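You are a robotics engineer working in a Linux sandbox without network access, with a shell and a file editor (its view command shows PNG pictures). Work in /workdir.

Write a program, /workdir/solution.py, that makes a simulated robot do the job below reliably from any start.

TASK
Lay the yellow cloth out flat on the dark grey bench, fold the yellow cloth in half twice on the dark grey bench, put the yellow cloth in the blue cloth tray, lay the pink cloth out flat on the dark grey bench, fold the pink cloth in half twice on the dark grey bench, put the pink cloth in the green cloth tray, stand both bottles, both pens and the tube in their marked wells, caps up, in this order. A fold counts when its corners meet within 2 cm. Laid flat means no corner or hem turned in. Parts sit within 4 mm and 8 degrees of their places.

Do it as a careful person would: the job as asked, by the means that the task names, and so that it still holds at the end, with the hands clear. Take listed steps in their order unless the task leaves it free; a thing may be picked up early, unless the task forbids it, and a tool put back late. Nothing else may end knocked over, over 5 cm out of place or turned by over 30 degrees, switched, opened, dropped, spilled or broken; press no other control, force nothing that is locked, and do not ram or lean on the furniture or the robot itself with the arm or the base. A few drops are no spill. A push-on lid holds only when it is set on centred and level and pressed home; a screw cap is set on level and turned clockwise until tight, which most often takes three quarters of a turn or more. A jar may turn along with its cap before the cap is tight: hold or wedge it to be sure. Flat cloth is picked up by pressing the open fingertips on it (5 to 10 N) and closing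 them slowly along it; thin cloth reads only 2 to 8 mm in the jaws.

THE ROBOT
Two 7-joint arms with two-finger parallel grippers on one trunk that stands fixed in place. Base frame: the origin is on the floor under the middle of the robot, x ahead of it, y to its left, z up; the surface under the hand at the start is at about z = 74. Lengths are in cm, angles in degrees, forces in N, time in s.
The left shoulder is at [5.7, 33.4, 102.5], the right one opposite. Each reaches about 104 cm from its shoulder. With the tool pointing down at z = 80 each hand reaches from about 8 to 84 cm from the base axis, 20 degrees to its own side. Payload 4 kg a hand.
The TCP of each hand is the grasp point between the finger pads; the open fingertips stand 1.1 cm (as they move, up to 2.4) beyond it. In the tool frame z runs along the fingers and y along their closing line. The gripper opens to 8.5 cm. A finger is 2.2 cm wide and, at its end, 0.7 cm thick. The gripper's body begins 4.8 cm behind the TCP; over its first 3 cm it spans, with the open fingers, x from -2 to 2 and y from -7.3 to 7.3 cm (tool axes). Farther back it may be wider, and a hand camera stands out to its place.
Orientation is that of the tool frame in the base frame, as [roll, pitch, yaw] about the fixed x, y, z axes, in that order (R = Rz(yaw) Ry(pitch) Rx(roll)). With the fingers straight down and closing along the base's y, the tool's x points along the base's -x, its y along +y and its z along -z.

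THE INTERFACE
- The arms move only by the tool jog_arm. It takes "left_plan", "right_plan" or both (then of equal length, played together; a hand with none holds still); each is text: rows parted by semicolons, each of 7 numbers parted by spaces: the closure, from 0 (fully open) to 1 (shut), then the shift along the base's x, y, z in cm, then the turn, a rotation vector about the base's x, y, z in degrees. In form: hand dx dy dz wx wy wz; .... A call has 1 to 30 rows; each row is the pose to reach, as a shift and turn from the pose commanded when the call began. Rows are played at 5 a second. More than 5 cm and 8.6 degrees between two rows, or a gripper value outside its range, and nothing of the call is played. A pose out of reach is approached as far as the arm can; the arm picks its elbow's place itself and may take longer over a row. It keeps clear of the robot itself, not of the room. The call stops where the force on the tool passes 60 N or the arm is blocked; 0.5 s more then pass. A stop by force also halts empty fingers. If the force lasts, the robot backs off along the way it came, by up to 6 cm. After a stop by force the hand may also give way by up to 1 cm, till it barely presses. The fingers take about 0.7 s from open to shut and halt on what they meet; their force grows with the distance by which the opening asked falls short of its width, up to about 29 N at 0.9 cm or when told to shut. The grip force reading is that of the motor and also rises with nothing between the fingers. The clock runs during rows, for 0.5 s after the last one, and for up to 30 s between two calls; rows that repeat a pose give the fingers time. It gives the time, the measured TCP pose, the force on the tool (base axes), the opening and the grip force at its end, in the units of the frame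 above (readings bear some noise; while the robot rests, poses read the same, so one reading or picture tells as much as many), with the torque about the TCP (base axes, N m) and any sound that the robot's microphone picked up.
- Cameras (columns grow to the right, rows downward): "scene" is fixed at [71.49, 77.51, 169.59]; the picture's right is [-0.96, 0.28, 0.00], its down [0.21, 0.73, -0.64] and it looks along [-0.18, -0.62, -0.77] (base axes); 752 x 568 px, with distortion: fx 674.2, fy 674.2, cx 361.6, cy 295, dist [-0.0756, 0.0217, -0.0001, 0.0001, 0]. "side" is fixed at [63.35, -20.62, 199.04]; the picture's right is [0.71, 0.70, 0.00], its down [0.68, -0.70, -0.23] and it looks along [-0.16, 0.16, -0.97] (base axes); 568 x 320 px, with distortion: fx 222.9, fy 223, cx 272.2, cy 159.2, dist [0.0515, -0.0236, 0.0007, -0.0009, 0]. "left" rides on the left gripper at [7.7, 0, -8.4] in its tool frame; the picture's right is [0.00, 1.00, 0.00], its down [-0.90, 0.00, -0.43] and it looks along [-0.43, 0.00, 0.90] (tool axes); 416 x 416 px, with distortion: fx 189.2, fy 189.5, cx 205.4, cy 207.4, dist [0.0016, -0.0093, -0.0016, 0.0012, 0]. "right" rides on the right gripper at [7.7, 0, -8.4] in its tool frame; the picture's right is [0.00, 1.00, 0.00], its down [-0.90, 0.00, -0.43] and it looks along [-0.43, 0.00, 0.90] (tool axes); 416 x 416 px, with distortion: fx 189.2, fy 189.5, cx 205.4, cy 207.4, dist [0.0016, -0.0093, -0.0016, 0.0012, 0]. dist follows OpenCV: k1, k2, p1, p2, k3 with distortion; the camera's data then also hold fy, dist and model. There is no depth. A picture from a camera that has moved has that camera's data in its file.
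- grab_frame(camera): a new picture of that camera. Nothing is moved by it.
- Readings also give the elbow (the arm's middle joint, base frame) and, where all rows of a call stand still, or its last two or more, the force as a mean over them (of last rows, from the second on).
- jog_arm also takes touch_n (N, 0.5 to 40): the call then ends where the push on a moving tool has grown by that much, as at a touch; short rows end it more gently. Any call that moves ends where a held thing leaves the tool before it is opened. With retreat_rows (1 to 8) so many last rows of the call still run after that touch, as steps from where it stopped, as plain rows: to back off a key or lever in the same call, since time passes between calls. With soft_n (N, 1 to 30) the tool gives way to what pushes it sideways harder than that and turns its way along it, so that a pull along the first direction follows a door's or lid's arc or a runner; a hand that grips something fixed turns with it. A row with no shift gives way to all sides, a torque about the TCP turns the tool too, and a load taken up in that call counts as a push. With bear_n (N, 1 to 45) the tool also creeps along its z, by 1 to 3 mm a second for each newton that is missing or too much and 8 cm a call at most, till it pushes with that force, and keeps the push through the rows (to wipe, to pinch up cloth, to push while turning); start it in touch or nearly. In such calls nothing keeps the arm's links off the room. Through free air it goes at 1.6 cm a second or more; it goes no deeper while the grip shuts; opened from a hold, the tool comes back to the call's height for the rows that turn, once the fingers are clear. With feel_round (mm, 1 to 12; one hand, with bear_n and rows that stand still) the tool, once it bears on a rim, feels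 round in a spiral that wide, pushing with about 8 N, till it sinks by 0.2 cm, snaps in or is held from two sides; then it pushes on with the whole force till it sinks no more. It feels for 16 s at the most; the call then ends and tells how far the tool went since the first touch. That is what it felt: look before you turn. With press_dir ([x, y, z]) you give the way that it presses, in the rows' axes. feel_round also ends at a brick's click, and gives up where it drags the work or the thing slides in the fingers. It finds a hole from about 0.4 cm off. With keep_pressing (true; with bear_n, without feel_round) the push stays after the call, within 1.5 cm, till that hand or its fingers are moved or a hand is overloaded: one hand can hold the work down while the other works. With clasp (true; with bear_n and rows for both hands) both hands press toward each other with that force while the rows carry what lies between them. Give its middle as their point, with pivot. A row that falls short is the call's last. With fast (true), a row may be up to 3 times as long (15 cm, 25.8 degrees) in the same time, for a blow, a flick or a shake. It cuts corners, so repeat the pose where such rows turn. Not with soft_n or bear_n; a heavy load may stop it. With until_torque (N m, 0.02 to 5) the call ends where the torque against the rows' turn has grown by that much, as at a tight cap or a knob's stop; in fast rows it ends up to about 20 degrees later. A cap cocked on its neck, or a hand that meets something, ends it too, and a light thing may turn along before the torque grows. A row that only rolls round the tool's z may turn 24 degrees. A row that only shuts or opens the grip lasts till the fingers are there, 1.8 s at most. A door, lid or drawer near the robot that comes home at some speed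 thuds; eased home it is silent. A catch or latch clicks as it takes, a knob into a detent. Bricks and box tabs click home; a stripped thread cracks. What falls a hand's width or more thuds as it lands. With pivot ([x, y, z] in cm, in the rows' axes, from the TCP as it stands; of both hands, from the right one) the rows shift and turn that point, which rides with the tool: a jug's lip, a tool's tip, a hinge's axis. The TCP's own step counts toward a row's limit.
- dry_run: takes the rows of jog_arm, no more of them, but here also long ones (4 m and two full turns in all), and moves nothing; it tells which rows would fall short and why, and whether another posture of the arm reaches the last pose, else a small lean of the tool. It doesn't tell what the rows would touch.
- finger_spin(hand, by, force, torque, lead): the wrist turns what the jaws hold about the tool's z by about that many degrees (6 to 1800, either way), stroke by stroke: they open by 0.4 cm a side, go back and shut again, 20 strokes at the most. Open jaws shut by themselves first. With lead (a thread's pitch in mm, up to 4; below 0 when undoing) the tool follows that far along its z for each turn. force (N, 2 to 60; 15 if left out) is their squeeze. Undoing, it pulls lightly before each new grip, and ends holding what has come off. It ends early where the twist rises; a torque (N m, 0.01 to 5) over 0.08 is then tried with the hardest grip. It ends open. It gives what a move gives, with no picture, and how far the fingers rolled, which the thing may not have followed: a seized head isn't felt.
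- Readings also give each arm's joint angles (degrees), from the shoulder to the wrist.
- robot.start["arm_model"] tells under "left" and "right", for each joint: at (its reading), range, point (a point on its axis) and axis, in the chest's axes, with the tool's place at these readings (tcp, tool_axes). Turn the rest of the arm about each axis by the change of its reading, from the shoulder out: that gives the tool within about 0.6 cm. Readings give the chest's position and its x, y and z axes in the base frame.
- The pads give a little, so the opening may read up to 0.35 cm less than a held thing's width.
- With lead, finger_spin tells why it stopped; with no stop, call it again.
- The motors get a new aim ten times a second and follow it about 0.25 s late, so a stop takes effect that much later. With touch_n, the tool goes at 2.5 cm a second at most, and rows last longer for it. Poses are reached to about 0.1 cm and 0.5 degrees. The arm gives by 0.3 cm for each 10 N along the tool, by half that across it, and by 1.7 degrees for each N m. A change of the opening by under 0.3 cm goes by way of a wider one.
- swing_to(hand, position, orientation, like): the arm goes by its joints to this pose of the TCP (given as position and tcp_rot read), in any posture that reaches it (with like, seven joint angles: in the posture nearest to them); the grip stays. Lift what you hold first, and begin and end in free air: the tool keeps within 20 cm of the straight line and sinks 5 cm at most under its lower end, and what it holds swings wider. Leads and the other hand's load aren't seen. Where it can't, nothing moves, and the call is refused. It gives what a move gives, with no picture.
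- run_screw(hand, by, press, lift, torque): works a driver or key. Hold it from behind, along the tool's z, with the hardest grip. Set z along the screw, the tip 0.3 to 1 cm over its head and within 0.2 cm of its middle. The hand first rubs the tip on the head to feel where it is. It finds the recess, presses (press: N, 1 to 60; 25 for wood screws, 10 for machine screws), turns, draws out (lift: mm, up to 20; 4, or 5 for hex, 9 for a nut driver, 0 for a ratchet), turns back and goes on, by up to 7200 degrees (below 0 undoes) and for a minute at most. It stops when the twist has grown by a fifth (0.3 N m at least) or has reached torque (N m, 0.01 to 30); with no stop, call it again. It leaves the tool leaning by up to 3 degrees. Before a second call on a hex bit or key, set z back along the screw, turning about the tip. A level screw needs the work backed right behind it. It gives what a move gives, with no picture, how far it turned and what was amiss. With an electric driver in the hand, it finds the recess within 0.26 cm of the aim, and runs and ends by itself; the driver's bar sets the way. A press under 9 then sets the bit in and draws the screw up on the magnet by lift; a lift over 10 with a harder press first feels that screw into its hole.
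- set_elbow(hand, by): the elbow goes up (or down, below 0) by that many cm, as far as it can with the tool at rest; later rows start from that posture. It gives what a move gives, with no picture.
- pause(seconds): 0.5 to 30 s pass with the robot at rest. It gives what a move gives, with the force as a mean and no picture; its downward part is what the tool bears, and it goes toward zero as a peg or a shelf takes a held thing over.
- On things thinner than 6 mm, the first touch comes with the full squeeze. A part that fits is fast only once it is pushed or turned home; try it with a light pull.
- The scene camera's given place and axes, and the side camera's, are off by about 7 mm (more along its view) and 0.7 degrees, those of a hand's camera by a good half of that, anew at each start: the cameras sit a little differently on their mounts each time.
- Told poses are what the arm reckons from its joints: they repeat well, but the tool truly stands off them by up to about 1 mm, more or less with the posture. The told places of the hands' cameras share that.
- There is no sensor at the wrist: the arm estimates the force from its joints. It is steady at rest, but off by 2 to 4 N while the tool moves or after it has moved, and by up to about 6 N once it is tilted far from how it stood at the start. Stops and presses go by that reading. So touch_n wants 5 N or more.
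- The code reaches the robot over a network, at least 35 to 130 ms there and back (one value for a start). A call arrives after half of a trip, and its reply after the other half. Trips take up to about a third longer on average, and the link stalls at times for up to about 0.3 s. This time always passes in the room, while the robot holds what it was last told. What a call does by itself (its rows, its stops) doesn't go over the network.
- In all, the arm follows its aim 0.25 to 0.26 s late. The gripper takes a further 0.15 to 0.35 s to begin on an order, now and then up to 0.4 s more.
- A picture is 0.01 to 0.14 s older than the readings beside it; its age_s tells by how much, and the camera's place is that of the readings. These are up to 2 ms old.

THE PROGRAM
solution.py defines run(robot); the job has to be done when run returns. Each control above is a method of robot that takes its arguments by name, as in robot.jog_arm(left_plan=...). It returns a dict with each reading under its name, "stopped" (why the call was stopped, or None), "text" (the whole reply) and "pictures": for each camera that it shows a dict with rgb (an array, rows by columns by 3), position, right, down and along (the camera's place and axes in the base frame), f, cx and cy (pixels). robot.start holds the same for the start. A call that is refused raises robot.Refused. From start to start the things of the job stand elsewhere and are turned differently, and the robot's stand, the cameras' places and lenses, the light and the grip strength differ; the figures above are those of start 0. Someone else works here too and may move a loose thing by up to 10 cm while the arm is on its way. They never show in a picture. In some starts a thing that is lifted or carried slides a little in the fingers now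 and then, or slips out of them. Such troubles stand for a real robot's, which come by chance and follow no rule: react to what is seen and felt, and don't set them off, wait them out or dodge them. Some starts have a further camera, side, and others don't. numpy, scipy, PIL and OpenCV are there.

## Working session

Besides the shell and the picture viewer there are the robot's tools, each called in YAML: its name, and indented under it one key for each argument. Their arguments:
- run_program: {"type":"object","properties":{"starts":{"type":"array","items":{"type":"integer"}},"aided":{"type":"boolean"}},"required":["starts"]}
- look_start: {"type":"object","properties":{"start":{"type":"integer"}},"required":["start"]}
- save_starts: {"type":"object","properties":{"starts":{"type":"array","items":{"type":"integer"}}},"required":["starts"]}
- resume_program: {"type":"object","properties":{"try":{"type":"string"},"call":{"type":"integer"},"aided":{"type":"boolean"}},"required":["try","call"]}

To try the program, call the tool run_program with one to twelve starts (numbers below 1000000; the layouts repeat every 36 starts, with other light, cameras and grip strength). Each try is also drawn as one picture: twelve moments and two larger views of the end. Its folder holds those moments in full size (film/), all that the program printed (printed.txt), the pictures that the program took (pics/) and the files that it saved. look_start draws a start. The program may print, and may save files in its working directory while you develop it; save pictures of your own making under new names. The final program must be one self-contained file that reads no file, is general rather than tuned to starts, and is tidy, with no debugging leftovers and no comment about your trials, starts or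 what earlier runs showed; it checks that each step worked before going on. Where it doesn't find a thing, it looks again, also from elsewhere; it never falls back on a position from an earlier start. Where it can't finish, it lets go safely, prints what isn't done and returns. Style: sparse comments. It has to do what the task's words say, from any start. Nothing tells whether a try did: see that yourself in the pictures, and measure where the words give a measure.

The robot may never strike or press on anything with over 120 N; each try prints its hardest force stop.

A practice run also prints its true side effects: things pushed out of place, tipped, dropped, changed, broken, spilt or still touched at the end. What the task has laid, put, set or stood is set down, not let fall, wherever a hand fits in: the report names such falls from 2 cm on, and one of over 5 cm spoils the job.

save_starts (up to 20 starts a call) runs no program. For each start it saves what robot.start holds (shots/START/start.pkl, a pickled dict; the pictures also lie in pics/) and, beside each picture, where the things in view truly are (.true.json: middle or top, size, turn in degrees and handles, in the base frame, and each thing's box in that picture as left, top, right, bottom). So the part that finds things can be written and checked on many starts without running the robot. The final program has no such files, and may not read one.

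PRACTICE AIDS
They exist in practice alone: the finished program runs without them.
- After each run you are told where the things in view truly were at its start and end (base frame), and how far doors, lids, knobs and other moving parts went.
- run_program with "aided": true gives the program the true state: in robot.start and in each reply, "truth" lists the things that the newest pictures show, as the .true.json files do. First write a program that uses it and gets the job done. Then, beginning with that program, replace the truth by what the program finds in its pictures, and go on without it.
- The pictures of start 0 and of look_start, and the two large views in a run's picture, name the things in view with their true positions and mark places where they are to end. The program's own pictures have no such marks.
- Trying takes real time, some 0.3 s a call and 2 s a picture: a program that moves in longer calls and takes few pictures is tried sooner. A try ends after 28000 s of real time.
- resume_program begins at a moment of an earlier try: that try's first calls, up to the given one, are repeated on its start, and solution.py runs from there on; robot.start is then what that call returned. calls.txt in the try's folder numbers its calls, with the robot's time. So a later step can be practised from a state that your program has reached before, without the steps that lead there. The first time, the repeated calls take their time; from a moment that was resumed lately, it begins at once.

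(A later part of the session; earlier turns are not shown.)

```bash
            self.arrange(survey(self.rig))
            patch = self.cloths.observe(colour, patch.middle, level)
        return patch

    def stow(self, patch):
        """Puts the folded cloth in its tray; tells whether it lies there, still folded."""
        colour = TRAYS[patch.colour]
        self.trays[colour] = self.look_at_tray(colour, self.trays[colour].mean(0))[0]
        self.note_obstacles()
        self.cloths.put_in(patch, self.trays[colour])
        self.trays[colour], view = self.look_at_tray(colour, self.trays[colour].mean(0))
        seen = find_patch([view], patch.colour, BENCH + 1.2)
        if seen: self.cloths.report(seen, patch.colour)  #D
        if not seen:
            return False
        margin = min(cv2.pointPolygonTest(self.trays[colour].astype(np.float32), tuple(xy), True) for xy in seen.rim)
        log("STOWED", self.trays[colour].mean(0), seen.middle, "margin", margin)  #D
        return margin > 0.2 and seen.spans(HALF, HALF, 1.6, 1.2, 2.0)

    def put_away(self, colour):
        """Flat, folded twice and in its tray; begins anew where a step leaves the cloth untidy."""
        cloths, around = self.cloths, self.heaps[colour].middle
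        cloths.led, cloths.best = np.zeros(2), 0
        folds = ears = nearly = 0
        for _ in range(ROUNDS):
            patch, around = self.see(colour, around, BENCH + (0.2, 0.4, 0.8)[folds]), None
            ease = 0.1 * np.clip(nearly - 2, 0, 4)
            nearly += patch.spans(CLOTH, CLOTH, 1.4, 1.1, 3.3)
            if folds == 2 and patch.spans(HALF, HALF, 1.3, 0.9, 1.6):
                if self.stow(patch):
                    self.to_fold.remove(colour)
                    return
                around = patch.middle
            elif folds and patch.spans(CLOTH, HALF, 1.2, 0.9, 1.4):
                folds = 2
                cloths.fold(patch, False, self.trays[TRAYS[colour]][:, 0].mean())
            elif patch.spans(CLOTH, CLOTH, 1.0 + ease, 0.7 + ease, 3.3):
                ear = cloths.find_ear(patch)
                folds, ears = (0, ears + 1) if ear else (1, 0)
                if not ear:
                    cloths.fold(patch, True, 46)
                elif ears % 3 == 0 or not cloths.turn_out(ear):
                    cloths.smooth(patch, flip=ear.size > 1.1)
            elif folds:
                folds = nearly = 0
                cloths.fetch(patch)
            else:
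                cloths.smooth(patch)
        raise Trouble(f"the {colour} cloth would not lie flat and fold neatly into its tray")

''')
E
python3 dev/build.py && for n in 0 11 29; do python3 dev/mock.py $n | tail -32 | cut -c1-160; grep -E "RUNWAY|FOLD|zone|PARK|NOSE" v/log.txt | cut -c1-170; done
```

```text
  released cleaner bottle [51.47 21.1  73.85] [-0. -0.  1.]
  cloth pink stage 0 [79.  -5.1]
  cloth pink stage 0 [79.  -5.1]
  cloth yellow stage 1 [49.8 -1.3]
  cloth yellow stage 2 [50.8 -2.1]
  cloth yellow stage 3 [48.  -2.1]
  cloth yellow stage 4 [48.  -1.1]
Stopped: the yellow cloth would not lie flat and fold neatly into its tray. Not done: the yellow cloth, the pink cloth, the alcohol bottle, the cleaner bottle, 
done clock 809 real 29
zone [46.0, -2.1] 23.5
PARK 5.8
PARK 23.4
PARK 23.4
FOLD True variant 4.5 [([48.5, 9.7, 76.3], 87, [-0.0, -0.0]), ([47.3, -14.0, 76.3], -93, [-0.0, -0.0])]
RUNWAY 0.0 [53.0, -1.1] [1.0, 0.0] 28
FOLD False variant 7.2 [([42.5, -1.0, 75.8], -2, [8.0, -0.0]), ([53.3, -1.4, 75.8], -182, [-8.0, 0.0])]
FOLD False variant 7.2 [([42.4, -1.0, 75.8], -2, [8.0, -0.0]), ([53.3, -1.4, 75.8], -182, [-8.0, 0.0])]
FOLD False variant 7.2 [([42.4, -1.0, 75.8], -2, [8.0, -0.0]), ([53.3, -1.4, 75.8], -182, [-8.0, 0.0])]
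FOLD False variant 7.2 [([42.4, -1.0, 75.8], -2, [8.0, -0.0]), ([53.3, -1.4, 75.8], -182, [-8.0, 0.0])]
FOLD False variant 7.2 [([42.4, -1.0, 75.8], -2, [8.0, -0.0]), ([53.3, -1.4, 75.8], -182, [-8.0, 0.0])]
FOLD False variant 7.2 [([42.4, -1.0, 75.8], -2, [8.0, -0.0]), ([53.3, -1.4, 75.8], -182, [-8.0, 0.0])]
FOLD False variant 7.2 [([42.4, -1.0, 75.8], -2, [8.0, -0.0]), ([53.3, -1.4, 75.8], -182, [-8.0, 0.0])]
FOLD False variant 7.2 [([42.4, -1.0, 75.8], -2, [8.0, -0.0]), ([53.3, -1.4, 75.8], -182, [-8.0, 0.0])]
FOLD False variant 7.2 [([42.4, -1.0, 75.8], -2, [8.0, -0.0]), ([53.3, -1.4, 75.8], -182, [-8.0, 0.0])]
FOLD False variant 7.2 [([42.4, -1.0, 75.8], -2, [8.0, -0.0]), ([53.3, -1.4, 75.8], -182, [-8.0, 0.0])]
FOLD False variant 7.2 [([42.4, -1.0, 75.8], -2, [8.0, -0.0]), ([53.3, -1.4, 75.8], -182, [-8.0, 0.0])]
FOLD False variant 7.2 [([42.4, -1.0, 75.8], -2, [8.0, -0.0]), ([53.3, -1.4, 75.8], -182, [-8.0, 0.0])]
FOLD False variant 7.2 [([42.4, -1.0, 75.8], -2, [8.0, -0.0]), ([53.3, -1.4, 75.8], -182, [-8.0, 0.0])]
FOLD False variant 7.2 [([42.4, -1.0, 75.8], -2, [8.0, -0.0]), ([53.3, -1.4, 75.8], -182, [-8.0, 0.0])]
FOLD False variant 7.2 [([42.4, -1.0, 75.8], -2, [8.0, -0.0]), ([53.3, -1.4, 75.8], -182, [-8.0, 0.0])]
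FOLD False variant 7.2 [([42.4, -1.0, 75.8], -2, [8.0, -0.0]), ([53.3, -1.4, 75.8], -182, [-8.0, 0.0])]
FOLD False variant 7.2 [([42.4, -1.0, 75.8], -2, [8.0, -0.0]), ([53.3, -1.4, 75.8], -182, [-8.0, 0.0])]
FOLD False variant 7.2 [([42.4, -1.0, 75.8], -2, [8.0, -0.0]), ([53.3, -1.4, 75.8], -182, [-8.0, 0.0])]
FOLD False variant 7.2 [([42.4, -1.0, 75.8], -2, [8.0, -0.0]), ([53.3, -1.4, 75.8], -182, [-8.0, 0.0])]
FOLD False variant 7.2 [([42.4, -1.0, 75.8], -2, [8.0, -0.0]), ([53.3, -1.4, 75.8], -182, [-8.0, 0.0])]
FOLD False variant 7.2 [([42.4, -1.0, 75.8], -2, [8.0, -0.0]), ([53.3, -1.4, 75.8], -182, [-8.0, 0.0])]
FOLD False variant 7.2 [([42.4, -1.0, 75.8], -2, [8.0, -0.0]), ([53.3, -1.4, 75.8], -182, [-8.0, 0.0])]
FOLD False variant 7.2 [([42.4, -1.0, 75.8], -2, [8.0, -0.0]), ([53.3, -1.4, 75.8], -182, [-8.0, 0.0])]
FOLD False variant 7.2 [([42.4, -1.0, 75.8], -2, [8.0, -0.0]), ([53.3, -1.4, 75.8], -182, [-8.0, 0.0])]
FOLD False variant 7.2 [([42.4, -1.0, 75.8], -2, [8.0, -0.0]), ([53.3, -1.4, 75.8], -182, [-8.0, 0.0])]
FOLD False variant 7.2 [([42.4, -1.0, 75.8], -2, [8.0, -0.0]), ([53.3, -1.4, 75.8], -182, [-8.0, 0.0])]
  cloth pink stage 0 [ 79.  -20.1]
  cloth pink stage 0 [ 79.  -20.1]
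  cloth yellow stage 1 [ 49.8 -16.3]
  cloth yellow stage 2 [ 50.8 -17.1]
  cloth yellow stage 3 [ 48.  -17.1]
  cloth yellow stage 4 [ 48.  -16.1]
Stopped: the yellow cloth would not lie flat and fold neatly into its tray. Not done: the yellow cloth, the pink cloth, the alcohol bottle, the cleaner bottle, 
done clock 804 real 33
zone [46.0, -17.1] 18.5
PARK 4.0
PARK 23.4
PARK 23.4
FOLD True variant 4.5 [([48.5, -5.4, 76.3], 87, [-0.0, -0.0]), ([47.3, -29.0, 76.3], -93, [-0.0, -0.0])]
RUNWAY 0.33 [49.0, -16.1] [1.0, 0.0] 28
FOLD False variant 7.2 [([42.5, -16.0, 75.8], -2, [8.0, -0.0]), ([53.3, -16.4, 75.8], -182, [-8.0, 0.0])]
FOLD False variant 7.2 [([42.4, -16.0, 75.8], -2, [8.0, -0.0]), ([53.3, -16.4, 75.8], -182, [-8.0, 0.0])]
FOLD False variant 7.2 [([42.4, -16.0, 75.8], -2, [8.0, -0.0]), ([53.3, -16.4, 75.8], -182, [-8.0, 0.0])]
FOLD False variant 7.2 [([42.5, -16.0, 75.8], -2, [8.0, -0.0]), ([53.3, -16.4, 75.8], -182, [-8.0, 0.0])]
FOLD False variant 7.2 [([42.4, -16.0, 75.8], -2, [8.0, -0.0]), ([53.3, -16.4, 75.8], -182, [-8.0, 0.0])]
FOLD False variant 7.2 [([42.5, -16.0, 75.8], -2, [8.0, -0.0]), ([53.3, -16.4, 75.8], -182, [-8.0, 0.0])]
FOLD False variant 7.2 [([42.4, -16.0, 75.8], -2, [8.0, -0.0]), ([53.3, -16.4, 75.8], -182, [-8.0, 0.0])]
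FOLD False variant 7.2 [([42.5, -16.0, 75.8], -2, [8.0, -0.0]), ([53.3, -16.4, 75.8], -182, [-8.0, 0.0])]
FOLD False variant 7.2 [([42.4, -16.0, 75.8], -2, [8.0, -0.0]), ([53.3, -16.4, 75.8], -182, [-8.0, 0.0])]
FOLD False variant 7.2 [([42.5, -16.0, 75.8], -2, [8.0, -0.0]), ([53.3, -16.4, 75.8], -182, [-8.0, 0.0])]
FOLD False variant 7.2 [([42.4, -16.0, 75.8], -2, [8.0, -0.0]), ([53.3, -16.4, 75.8], -182, [-8.0, 0.0])]
FOLD False variant 7.2 [([42.5, -16.0, 75.8], -2, [8.0, -0.0]), ([53.3, -16.4, 75.8], -182, [-8.0, 0.0])]
FOLD False variant 7.2 [([42.4, -16.0, 75.8], -2, [8.0, -0.0]), ([53.3, -16.4, 75.8], -182, [-8.0, 0.0])]
FOLD False variant 7.2 [([42.5, -16.0, 75.8], -2, [8.0, -0.0]), ([53.3, -16.4, 75.8], -182, [-8.0, 0.0])]
FOLD False variant 7.2 [([42.4, -16.0, 75.8], -2, [8.0, -0.0]), ([53.3, -16.4, 75.8], -182, [-8.0, 0.0])]
FOLD False variant 7.2 [([42.5, -16.0, 75.8], -2, [8.0, -0.0]), ([53.3, -16.4, 75.8], -182, [-8.0, 0.0])]
FOLD False variant 7.2 [([42.4, -16.0, 75.8], -2, [8.0, -0.0]), ([53.3, -16.4, 75.8], -182, [-8.0, 0.0])]
FOLD False variant 7.2 [([42.5, -16.0, 75.8], -2, [8.0, -0.0]), ([53.3, -16.4, 75.8], -182, [-8.0, 0.0])]
FOLD False variant 7.2 [([42.4, -16.0, 75.8], -2, [8.0, -0.0]), ([53.3, -16.4, 75.8], -182, [-8.0, 0.0])]
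FOLD False variant 7.2 [([42.5, -16.0, 75.8], -2, [8.0, -0.0]), ([53.3, -16.4, 75.8], -182, [-8.0, 0.0])]
FOLD False variant 7.2 [([42.4, -16.0, 75.8], -2, [8.0, -0.0]), ([53.3, -16.4, 75.8], -182, [-8.0, 0.0])]
FOLD False variant 7.2 [([42.5, -16.0, 75.8], -2, [8.0, -0.0]), ([53.3, -16.4, 75.8], -182, [-8.0, 0.0])]
FOLD False variant 7.2 [([42.4, -16.0, 75.8], -2, [8.0, -0.0]), ([53.3, -16.4, 75.8], -182, [-8.0, 0.0])]
FOLD False variant 7.2 [([42.5, -16.0, 75.8], -2, [8.0, -0.0]), ([53.3, -16.4, 75.8], -182, [-8.0, 0.0])]
FOLD False variant 7.2 [([42.4, -16.0, 75.8], -2, [8.0, -0.0]), ([53.3, -16.4, 75.8], -182, [-8.0, 0.0])]
FOLD False variant 7.2 [([42.5, -16.0, 75.8], -2, [8.0, -0.0]), ([53.3, -16.4, 75.8], -182, [-8.0, 0.0])]
  released oil pen [43.83 35.95 74.7 ] [-0.53 -0.85 -0.  ]
  cloth pink stage 0 [87.5 -0.1]
  cloth pink stage 0 [87.5 -0.1]
  cloth yellow stage 1 [49.8  3.7]
  cloth yellow stage 2 [50.8  2.9]
  cloth yellow stage 3 [48.   2.9]
  cloth yellow stage 4 [48.   3.9]
Stopped: the yellow cloth would not lie flat and fold neatly into its tray. Not done: the yellow cloth, the pink cloth, the alcohol bottle, the cleaner bottle, 
done clock 820 real 34
zone [54.5, 2.9] 33.5
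PARK 6.1
PARK 23.3
PARK 23.3
FOLD True variant 4.5 [([48.5, 14.6, 76.3], 87, [-0.0, -0.0]), ([47.3, -9.0, 76.3], -93, [-0.0, -0.0])]
RUNWAY 0.17 [41.0, 3.9] [-1.0, 0.0] 28
FOLD False variant 7.2 [([42.5, 4.0, 75.8], -2, [8.0, -0.0]), ([53.4, 3.6, 75.8], -182, [-8.0, 0.0])]
FOLD False variant 7.2 [([42.6, 4.0, 75.8], -2, [8.0, -0.0]), ([53.4, 3.6, 75.8], -182, [-8.0, 0.0])]
FOLD False variant 7.2 [([42.5, 4.0, 75.8], -2, [8.0, -0.0]), ([53.4, 3.6, 75.8], -182, [-8.0, 0.0])]
FOLD False variant 7.2 [([42.5, 4.0, 75.8], -2, [8.0, -0.0]), ([53.4, 3.6, 75.8], -182, [-8.0, 0.0])]
FOLD False variant 7.2 [([42.5, 4.0, 75.8], -2, [8.0, -0.0]), ([53.4, 3.6, 75.8], -182, [-8.0, 0.0])]
FOLD False variant 7.2 [([42.5, 4.0, 75.8], -2, [8.0, -0.0]), ([53.4, 3.7, 75.8], -182, [-8.0, 0.0])]
FOLD False variant 7.2 [([42.5, 4.0, 75.8], -2, [8.0, -0.0]), ([53.4, 3.7, 75.8], -182, [-8.0, 0.0])]
FOLD False variant 7.2 [([42.5, 4.0, 75.8], -2, [8.0, -0.0]), ([53.4, 3.7, 75.8], -182, [-8.0, 0.0])]
FOLD False variant 7.2 [([42.5, 4.0, 75.8], -2, [8.0, -0.0]), ([53.4, 3.7, 75.8], -182, [-8.0, 0.0])]
FOLD False variant 7.2 [([42.5, 4.0, 75.8], -2, [8.0, -0.0]), ([53.4, 3.7, 75.8], -182, [-8.0, 0.0])]
FOLD False variant 7.2 [([42.5, 4.0, 75.8], -2, [8.0, -0.0]), ([53.4, 3.7, 75.8], -182, [-8.0, 0.0])]
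FOLD False variant 7.2 [([42.5, 4.0, 75.8], -2, [8.0, -0.0]), ([53.4, 3.7, 75.8], -182, [-8.0, 0.0])]
FOLD False variant 7.2 [([42.5, 4.0, 75.8], -2, [8.0, -0.0]), ([53.4, 3.7, 75.8], -182, [-8.0, 0.0])]
FOLD False variant 7.2 [([42.5, 4.0, 75.8], -2, [8.0, -0.0]), ([53.4, 3.7, 75.8], -182, [-8.0, 0.0])]
FOLD False variant 7.2 [([42.5, 4.0, 75.8], -2, [8.0, -0.0]), ([53.4, 3.7, 75.8], -182, [-8.0, 0.0])]
FOLD False variant 7.2 [([42.5, 4.0, 75.8], -2, [8.0, -0.0]), ([53.4, 3.7, 75.8], -182, [-8.0, 0.0])]
FOLD False variant 7.2 [([42.5, 4.0, 75.8], -2, [8.0, -0.0]), ([53.4, 3.7, 75.8], -182, [-8.0, 0.0])]
FOLD False variant 7.2 [([42.5, 4.0, 75.8], -2, [8.0, -0.0]), ([53.4, 3.7, 75.8], -182, [-8.0, 0.0])]
FOLD False variant 7.2 [([42.5, 4.0, 75.8], -2, [8.0, -0.0]), ([53.4, 3.7, 75.8], -182, [-8.0, 0.0])]
FOLD False variant 7.2 [([42.5, 4.0, 75.8], -2, [8.0, -0.0]), ([53.4, 3.7, 75.8], -182, [-8.0, 0.0])]
FOLD False variant 7.2 [([42.5, 4.0, 75.8], -2, [8.0, -0.0]), ([53.4, 3.7, 75.8], -182, [-8.0, 0.0])]
FOLD False variant 7.2 [([42.5, 4.0, 75.8], -2, [8.0, -0.0]), ([53.4, 3.7, 75.8], -182, [-8.0, 0.0])]
FOLD False variant 7.2 [([42.5, 4.0, 75.8], -2, [8.0, -0.0]), ([53.4, 3.7, 75.8], -182, [-8.0, 0.0])]
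FOLD False variant 7.2 [([42.5, 4.0, 75.8], -2, [8.0, -0.0]), ([53.4, 3.7, 75.8], -182, [-8.0, 0.0])]
FOLD False variant 7.2 [([42.5, 4.0, 75.8], -2, [8.0, -0.0]), ([53.4, 3.7, 75.8], -182, [-8.0, 0.0])]
FOLD False variant 7.2 [([42.5, 4.0, 75.8], -2, [8.0, -0.0]), ([53.4, 3.7, 75.8], -182, [-8.0, 0.0])]
```

```bash
cd /workdir && ls src dev && wc -l src/* && cat src/10_core.py
```

```text
dev:
base.py
build.py
col.py
curl.py
cz.py
e1.py
e10.py
e11.py
e12.py
e13.py
e14.py
e15.py
e16.py
e17.py
e2.py
e3.py
e4.py
e5.py
e6.py
e7.py
e8.py
e9.py
ears.py
ed.py
foldpics.py
kits.py
last.py
lay.py
layouts.py
laypics.py
laystat.py
lib.py
mock.py
mont.py
o.sh
orth.py
ov.py
reach.py
rounds.py
seq.py
spyf.py
stat.py
sv.py
t1.py
t10.py
t11.py
t12.py
t13.py
t14.py
t15.py
t16.py
t2.py
t3.py
t4.py
t5.py
t6.py
t7.py
t8.py
t9.py
trays.py
vw.py
x1.py
x2.py
x3.py
x4.py
x5.py
x5t.py
x6.py
x7.py
x8.py
xb.py

src:
10_core.py
20_view.py
30_shape.py
40_cloth.py
50_find.py
60_kit.py
80_job.py
  284 src/10_core.py
  156 src/20_view.py
  144 src/30_shape.py
  587 src/40_cloth.py
  194 src/50_find.py
  275 src/60_kit.py
  196 src/80_job.py
 1836 total
"""Flattens and folds two cloths, lays them in their trays and stands the cleaning kit in its block."""
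import itertools
import math
from collections import namedtuple
from functools import cached_property, partial

import cv2
import numpy as np
from scipy.optimize import least_squares, minimize
from scipy.spatial.transform import Rotation
import time, pickle  #D
T0, LIMIT = time.time(), 55  #D
LOG = open("log.txt", "w", buffering=1)  #D
def log(*a): print(*[np.round(x, 2).tolist() if isinstance(x, (np.ndarray, float)) else x for x in a], file=LOG)  #D

BENCH = 74.0
HANDS = ("left", "right")
SIDE = {"left": 1, "right": -1}
OTHER = {"left": "right", "right": "left"}
SHOULDER = {"left": np.array([5.7, 33.4, 102.5]), "right": np.array([5.7, -33.4, 102.5])}
WRIST = 30.95
NEAR, REACH = 25.5, 70.5
JAW = 8.5
UP = np.array([0.0, 0.0, 1.0])


class Trouble(Exception):
    """A step that could not be done."""


def unit(v):
    v = np.asarray(v, float)
    return v / max(np.linalg.norm(v), 1e-9)


def norm(v):
    return float(np.linalg.norm(v))


def heading(angle):
    return np.array([math.cos(math.radians(angle)), math.sin(math.radians(angle))])


def bearing(v):
    return math.degrees(math.atan2(v[1], v[0]))


def across(v):
    return np.array([-v[1], v[0]])


def at(xy, z):
    return np.array([xy[0], xy[1], z], float)


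def wrap(angle, near=0.0, period=360.0):
    return (angle - near + period / 2) % period - period / 2 + near


def closure(width):
    return float(np.clip(1 - width / JAW, 0, 1))


# ---------------------------------------------------------------- motion

class Pose(namedtuple("Pose", "p yaw lean grip")):
    """TCP place; yaw 0 has the camera toward the robot; lean is where the fingers point, in degrees from down."""

    @property
    def axes(self):
        tilt = Rotation.from_rotvec([self.lean[1], -self.lean[0], 0], degrees=True)
        return (tilt * Rotation.from_euler("z", self.yaw, degrees=True)).as_matrix() @ np.diag([-1.0, 1.0, -1.0])

    @property
    def wrist(self):
        return self.p - WRIST * self.axes[:, 2]

    def spheres(self):
        """Rough shape of the hand and wrist: middles and radii."""
        half = JAW * (1 - self.grip) / 2
        finger = [(0.55, half + 0.4, 1.2, 0.75), (-0.55, half + 0.4, 1.2, 0.75), (0, half + 0.7, -0.8, 1.2),
                  (0, half + 1.3, -3.4, 1.6), (0, 2.8 + half * 0.55, -6.8, 2.2)]
        shape = np.array([(x, side * y, z, r) for x, y, z, r in finger for side in (1, -1)] + [
            (0, 0, -10.5, 4.2), (7.7, 0, -9.7, 2.8), (5, 0, -14, 2), (-4.5, 0, -15, 2.6), (0, 0, -17, 4.8),
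            (0, 0, -23, 6.3), (0, 0, -30, 7)])
        return np.column_stack([self.p + shape[:, :3] @ self.axes.T, shape[:, 3]])

    def but(self, **changes):
        return self._replace(**{k: np.array(v, float) if k in ("p", "lean") else v for k, v in changes.items()})

    def shifted(self, by):
        return self.but(p=self.p + by)

    def close_to(self, other):
        return norm(self.p - other.p) < 1 and norm(self.axes - other.axes) < 0.15

    def toward(self, other, part):
        return Pose(*(a + part * (b - a) for a, b in zip(self, other)))


def pose(p, yaw, lean=(0, 0), grip=0.0):
    return Pose(np.array(p, float), float(yaw), np.array(lean, float), grip)


def pose_from(hand, p, axes, grip):
    z = axes[:, 2]
    lean = unit(z[:2]) * math.degrees(math.acos(np.clip(-z[2], -1, 1)))
    upright = Rotation.from_rotvec([-lean[1], lean[0], 0], degrees=True).apply(axes[:, 0])
    return pose(p, wrap(bearing(-upright), 146 * SIDE[hand]), lean, grip)


def gap(first, second):
    """Least distance between two sets of spheres."""
    if not len(first) or not len(second):
        return math.inf
    return float((np.linalg.norm(first[:, None, :3] - second[:, :3], axis=-1) - first[:, 3:] - second[:, 3]).min())


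def in_reach(hand, q):
    return NEAR <= norm(q.wrist - SHOULDER[hand]) <= REACH


def reaching(hand, q):
    """The pose, leaned away from the shoulder or toward it as far as its place needs."""
    out = unit((q.p - SHOULDER[hand])[:2]) * (-1 if norm(q.wrist - SHOULDER[hand]) < NEAR else 1)
    for extra in range(0, 60, 2):
        leaned = q.but(lean=q.lean + extra * out)
        if in_reach(hand, leaned):
            break
    return leaned


def overlooking(hand, xy, height, yaw):
    """The hand above a place or, if that is too far, nearer the shoulder and pointing at it."""
    out = unit(xy - SHOULDER[hand][:2])
    for lean in range(0, 60, 2):
        q = pose(at(xy - height * math.tan(math.radians(lean)) * out, BENCH + height), yaw, lean * out)
        if norm(q.wrist - SHOULDER[hand]) <= REACH:
            break
    return q


def resting(hand):
    return pose([38, 36 * SIDE[hand], BENCH + 30], 150 * SIDE[hand])


class Rig:
    """The two arms and their cameras."""

    def __init__(self, robot):
        self.robot = robot
        self.now = dict(robot.start)
        self.grip = {h: closure(self.width(h)) for h in HANDS}
        self.mount = {h: np.zeros(6) for h in HANDS}
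        self.truth = robot.start.get("truth")  #D
        self.calls = 0  #D

    def width(self, hand):
        return self.now[hand + "_gripper_width"]

    def force(self, hand):
        return np.array(self.now[hand + "_force"], float)

    def pose(self, hand):
        axes = Rotation.from_euler("xyz", self.now[hand + "_tcp_rot"], degrees=True).as_matrix()
        return pose_from(hand, self.now[hand + "_position"], axes, self.grip[hand])

    def call(self, control, **arguments):
        t0 = time.time()  #D
        if t0 - T0 > LIMIT * 60: raise Trouble("time")  #D
        self.calls += 1  #D
        reply = getattr(self.robot, control)(**arguments)
        self.now.update(reply)
        self.truth = reply.get("truth") or self.truth  #D
        if control != "dry_run": log("#%d" % self.calls, control[:4], "%.0fs t=%.1f" % (time.time() - t0, self.now["clock"]), *[" ".join([h[0], *("%.1f" % v for v in self.pose(h).p), "y%.0f" % self.pose(h).yaw, "l%.0f,%.0f" % tuple(self.pose(h).lean), "F%.0f,%.0f,%.0f" % tuple(self.force(h)), "w%.2f/%.0f" % (self.width(h), self.now[h + "_grip_force"])]) for h in HANDS if h + "_plan" in arguments or h == arguments.get("hand")], arguments.get("camera", ""), {k: v for k, v in arguments.items() if k not in ("left_plan", "right_plan", "camera")} or "", (reply.get("stopped") or "")[:200])  #D
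        return reply

    def look(self, hand):
        picture = self.call("grab_frame", camera=hand)["pictures"][hand]
        return View(picture, hand, self.mount[hand])

    def plan_text(self, hand, poses):
        start = self.pose(hand)
        turns = Rotation.from_matrix([q.axes @ start.axes.T for q in poses]).as_rotvec(degrees=True)
        return "; ".join(" ".join("%.3f" % v for v in (q.grip, *(q.p - start.p), *turn)) for q, turn in zip(poses, turns))

    def play(self, rows, **options):
        """Runs each hand's poses as rows; tells why they were stopped, if they were."""
        for first in range(0, max(map(len, rows.values())), 30):
            part = {h: poses[first:first + 30] for h, poses in rows.items()}
            plans = {h + "_plan": self.plan_text(h, poses) for h, poses in part.items()}
            self.grip.update({h: poses[-1].grip for h, poses in part.items()})
            reply = self.call("jog_arm", **plans, **options)
            if reply["stopped"]:
                return reply["stopped"]
            if "out of reach" in reply["text"]: log("SHORT", reply["text"][reply["text"].index("out of reach") - 11:][:230].split("\n")[0], [(self.now[h + "_joint angles"], self.now[h + "_elbow"]) for h in part])  #D
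            if "out of reach" in reply["text"] and not all(self.pose(h).close_to(poses[-1]) for h, poses in part.items()):
                return "a pose is out of reach"
        return None

    def rows_for(self, ways, step, turn_step=7.8):
        ways = {h: w if isinstance(w, list) else [w] for h, w in ways.items()}
        rows = {h: [] for h in ways}
        last = {h: self.pose(h) for h in ways}
        for i in range(max(map(len, ways.values()))):
            goal = {h: w[min(i, len(w) - 1)] for h, w in ways.items()}
            count = 1
            for h, q in goal.items():
                turn = abs(q.yaw - last[h].yaw) + 0.3 * norm(q.lean - last[h].lean), norm(q.lean - last[h].lean)
                count = max(count, math.ceil(norm(q.p - last[h].p) / step), math.ceil(math.hypot(*turn) / turn_step))
            for h, q in goal.items():
                rows[h] += [last[h].toward(q, (j + 1) / count) for j in range(count)]
            last = goal
        return rows

    def can_follow(self, hand, way):
        rows = self.rows_for({hand: way}, 40, 40)[hand]
        try:
            reply = self.call("dry_run", **{hand + "_plan": self.plan_text(hand, rows)})
        except self.robot.Refused as refusal:
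            log("dry refused", str(refusal)[:150])  #D
            return False
        if any("fall short" in key for key in reply): log("dry", len(rows), reply["text"][:170])  #D
        return not any("fall short" in key for key in reply)

    def move(self, ways, step=4.5, hold=0, **options):
        """Takes each hand through its waypoints, the hands in step with each other."""
        return self.play({h: r + r[-1:] * hold for h, r in self.rows_for(ways, step).items()}, **options)

    def withdraw(self, ways, step=2.5):
        """A move away from what was held, taken up again where it ends because that has left the fingers."""
        rows = self.rows_for(ways, step)
        hand = next(iter(rows))
        for _ in range(3):
            if not self.play(rows):
                return
            done = int(np.argmin([norm(q.p - self.pose(hand).p) for q in rows[hand]]))
            rows = {h: poses[done:] for h, poses in rows.items()}

    def settle(self, hand):
        """Swings the arm into the posture with the elbow up and the wrist in the middle of its range."""
        here = self.pose(hand)
        if here.p[2] < BENCH + 25:
            self.move({hand: reaching(hand, here.but(p=at(here.p, BENCH + 28)))})
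        q = pose([42, 26 * SIDE[hand], BENCH + 32], 90 * SIDE[hand])
        orientation = Rotation.from_matrix(q.axes).as_euler("xyz", degrees=True)
        self.call("swing_to", hand=hand, position=q.p.tolist(), orientation=orientation.tolist(), like=[-20, 22, -45, 88, 15, 80, 56])

    def travel(self, goals):
        """Goes through free air, round the other hand if it is in the way."""
        for h in goals:
            if abs(self.now[h + "_joint angles"][6] + SIDE[h] * self.pose(h).yaw - 146) > 150:
                self.settle(h)
        here = {h: self.pose(h) for h in HANDS}

        def route(spread, rise):
            ways = {}
            for h, goal in goals.items():
                z = max(here[h].p[2], goal.p[2], BENCH + rise)
                wide = [q.but(p=at(q.p + [0, spread * SIDE[h], 0], z)) for q in (here[h], goal)]
                ways[h] = [reaching(h, q) for q in wide] + [goal] if spread else [goal]
            return ways

        def clearance(ways):
            rows = self.rows_for(ways, 4.5)
            count = len(next(iter(rows.values())))
            return min(gap(*(rows.get(h, [here[h]] * count)[i].spheres() for h in HANDS)) for i in range(count))

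        routes = [route(spread, rise) for spread, rise in ((0, 0), (4, 0), (9, 0), (15, 0), (15, 30))]
        ways = next((r for r in routes if clearance(r) > 0.5), None) or max(routes, key=clearance)
        for attempt in range(4):
            stopped = self.move(ways)
            if not stopped:
                return
            for h in HANDS if attempt == 1 else ():
                self.settle(h)
            here = {h: self.pose(h) for h in HANDS}
            ways = route(6 + 6 * (attempt % 2), 20) if attempt != 1 else route(0, 0)
        raise Trouble(f"an arm could not get to its place: {stopped}")

    def thing(self, name):  #D
        tr = self.truth.get("things", self.truth) if isinstance(self.truth, dict) else self.truth  #D
        return next((t for t in tr or [] if t["name"] == name and "centre" in t), None)  #D
```

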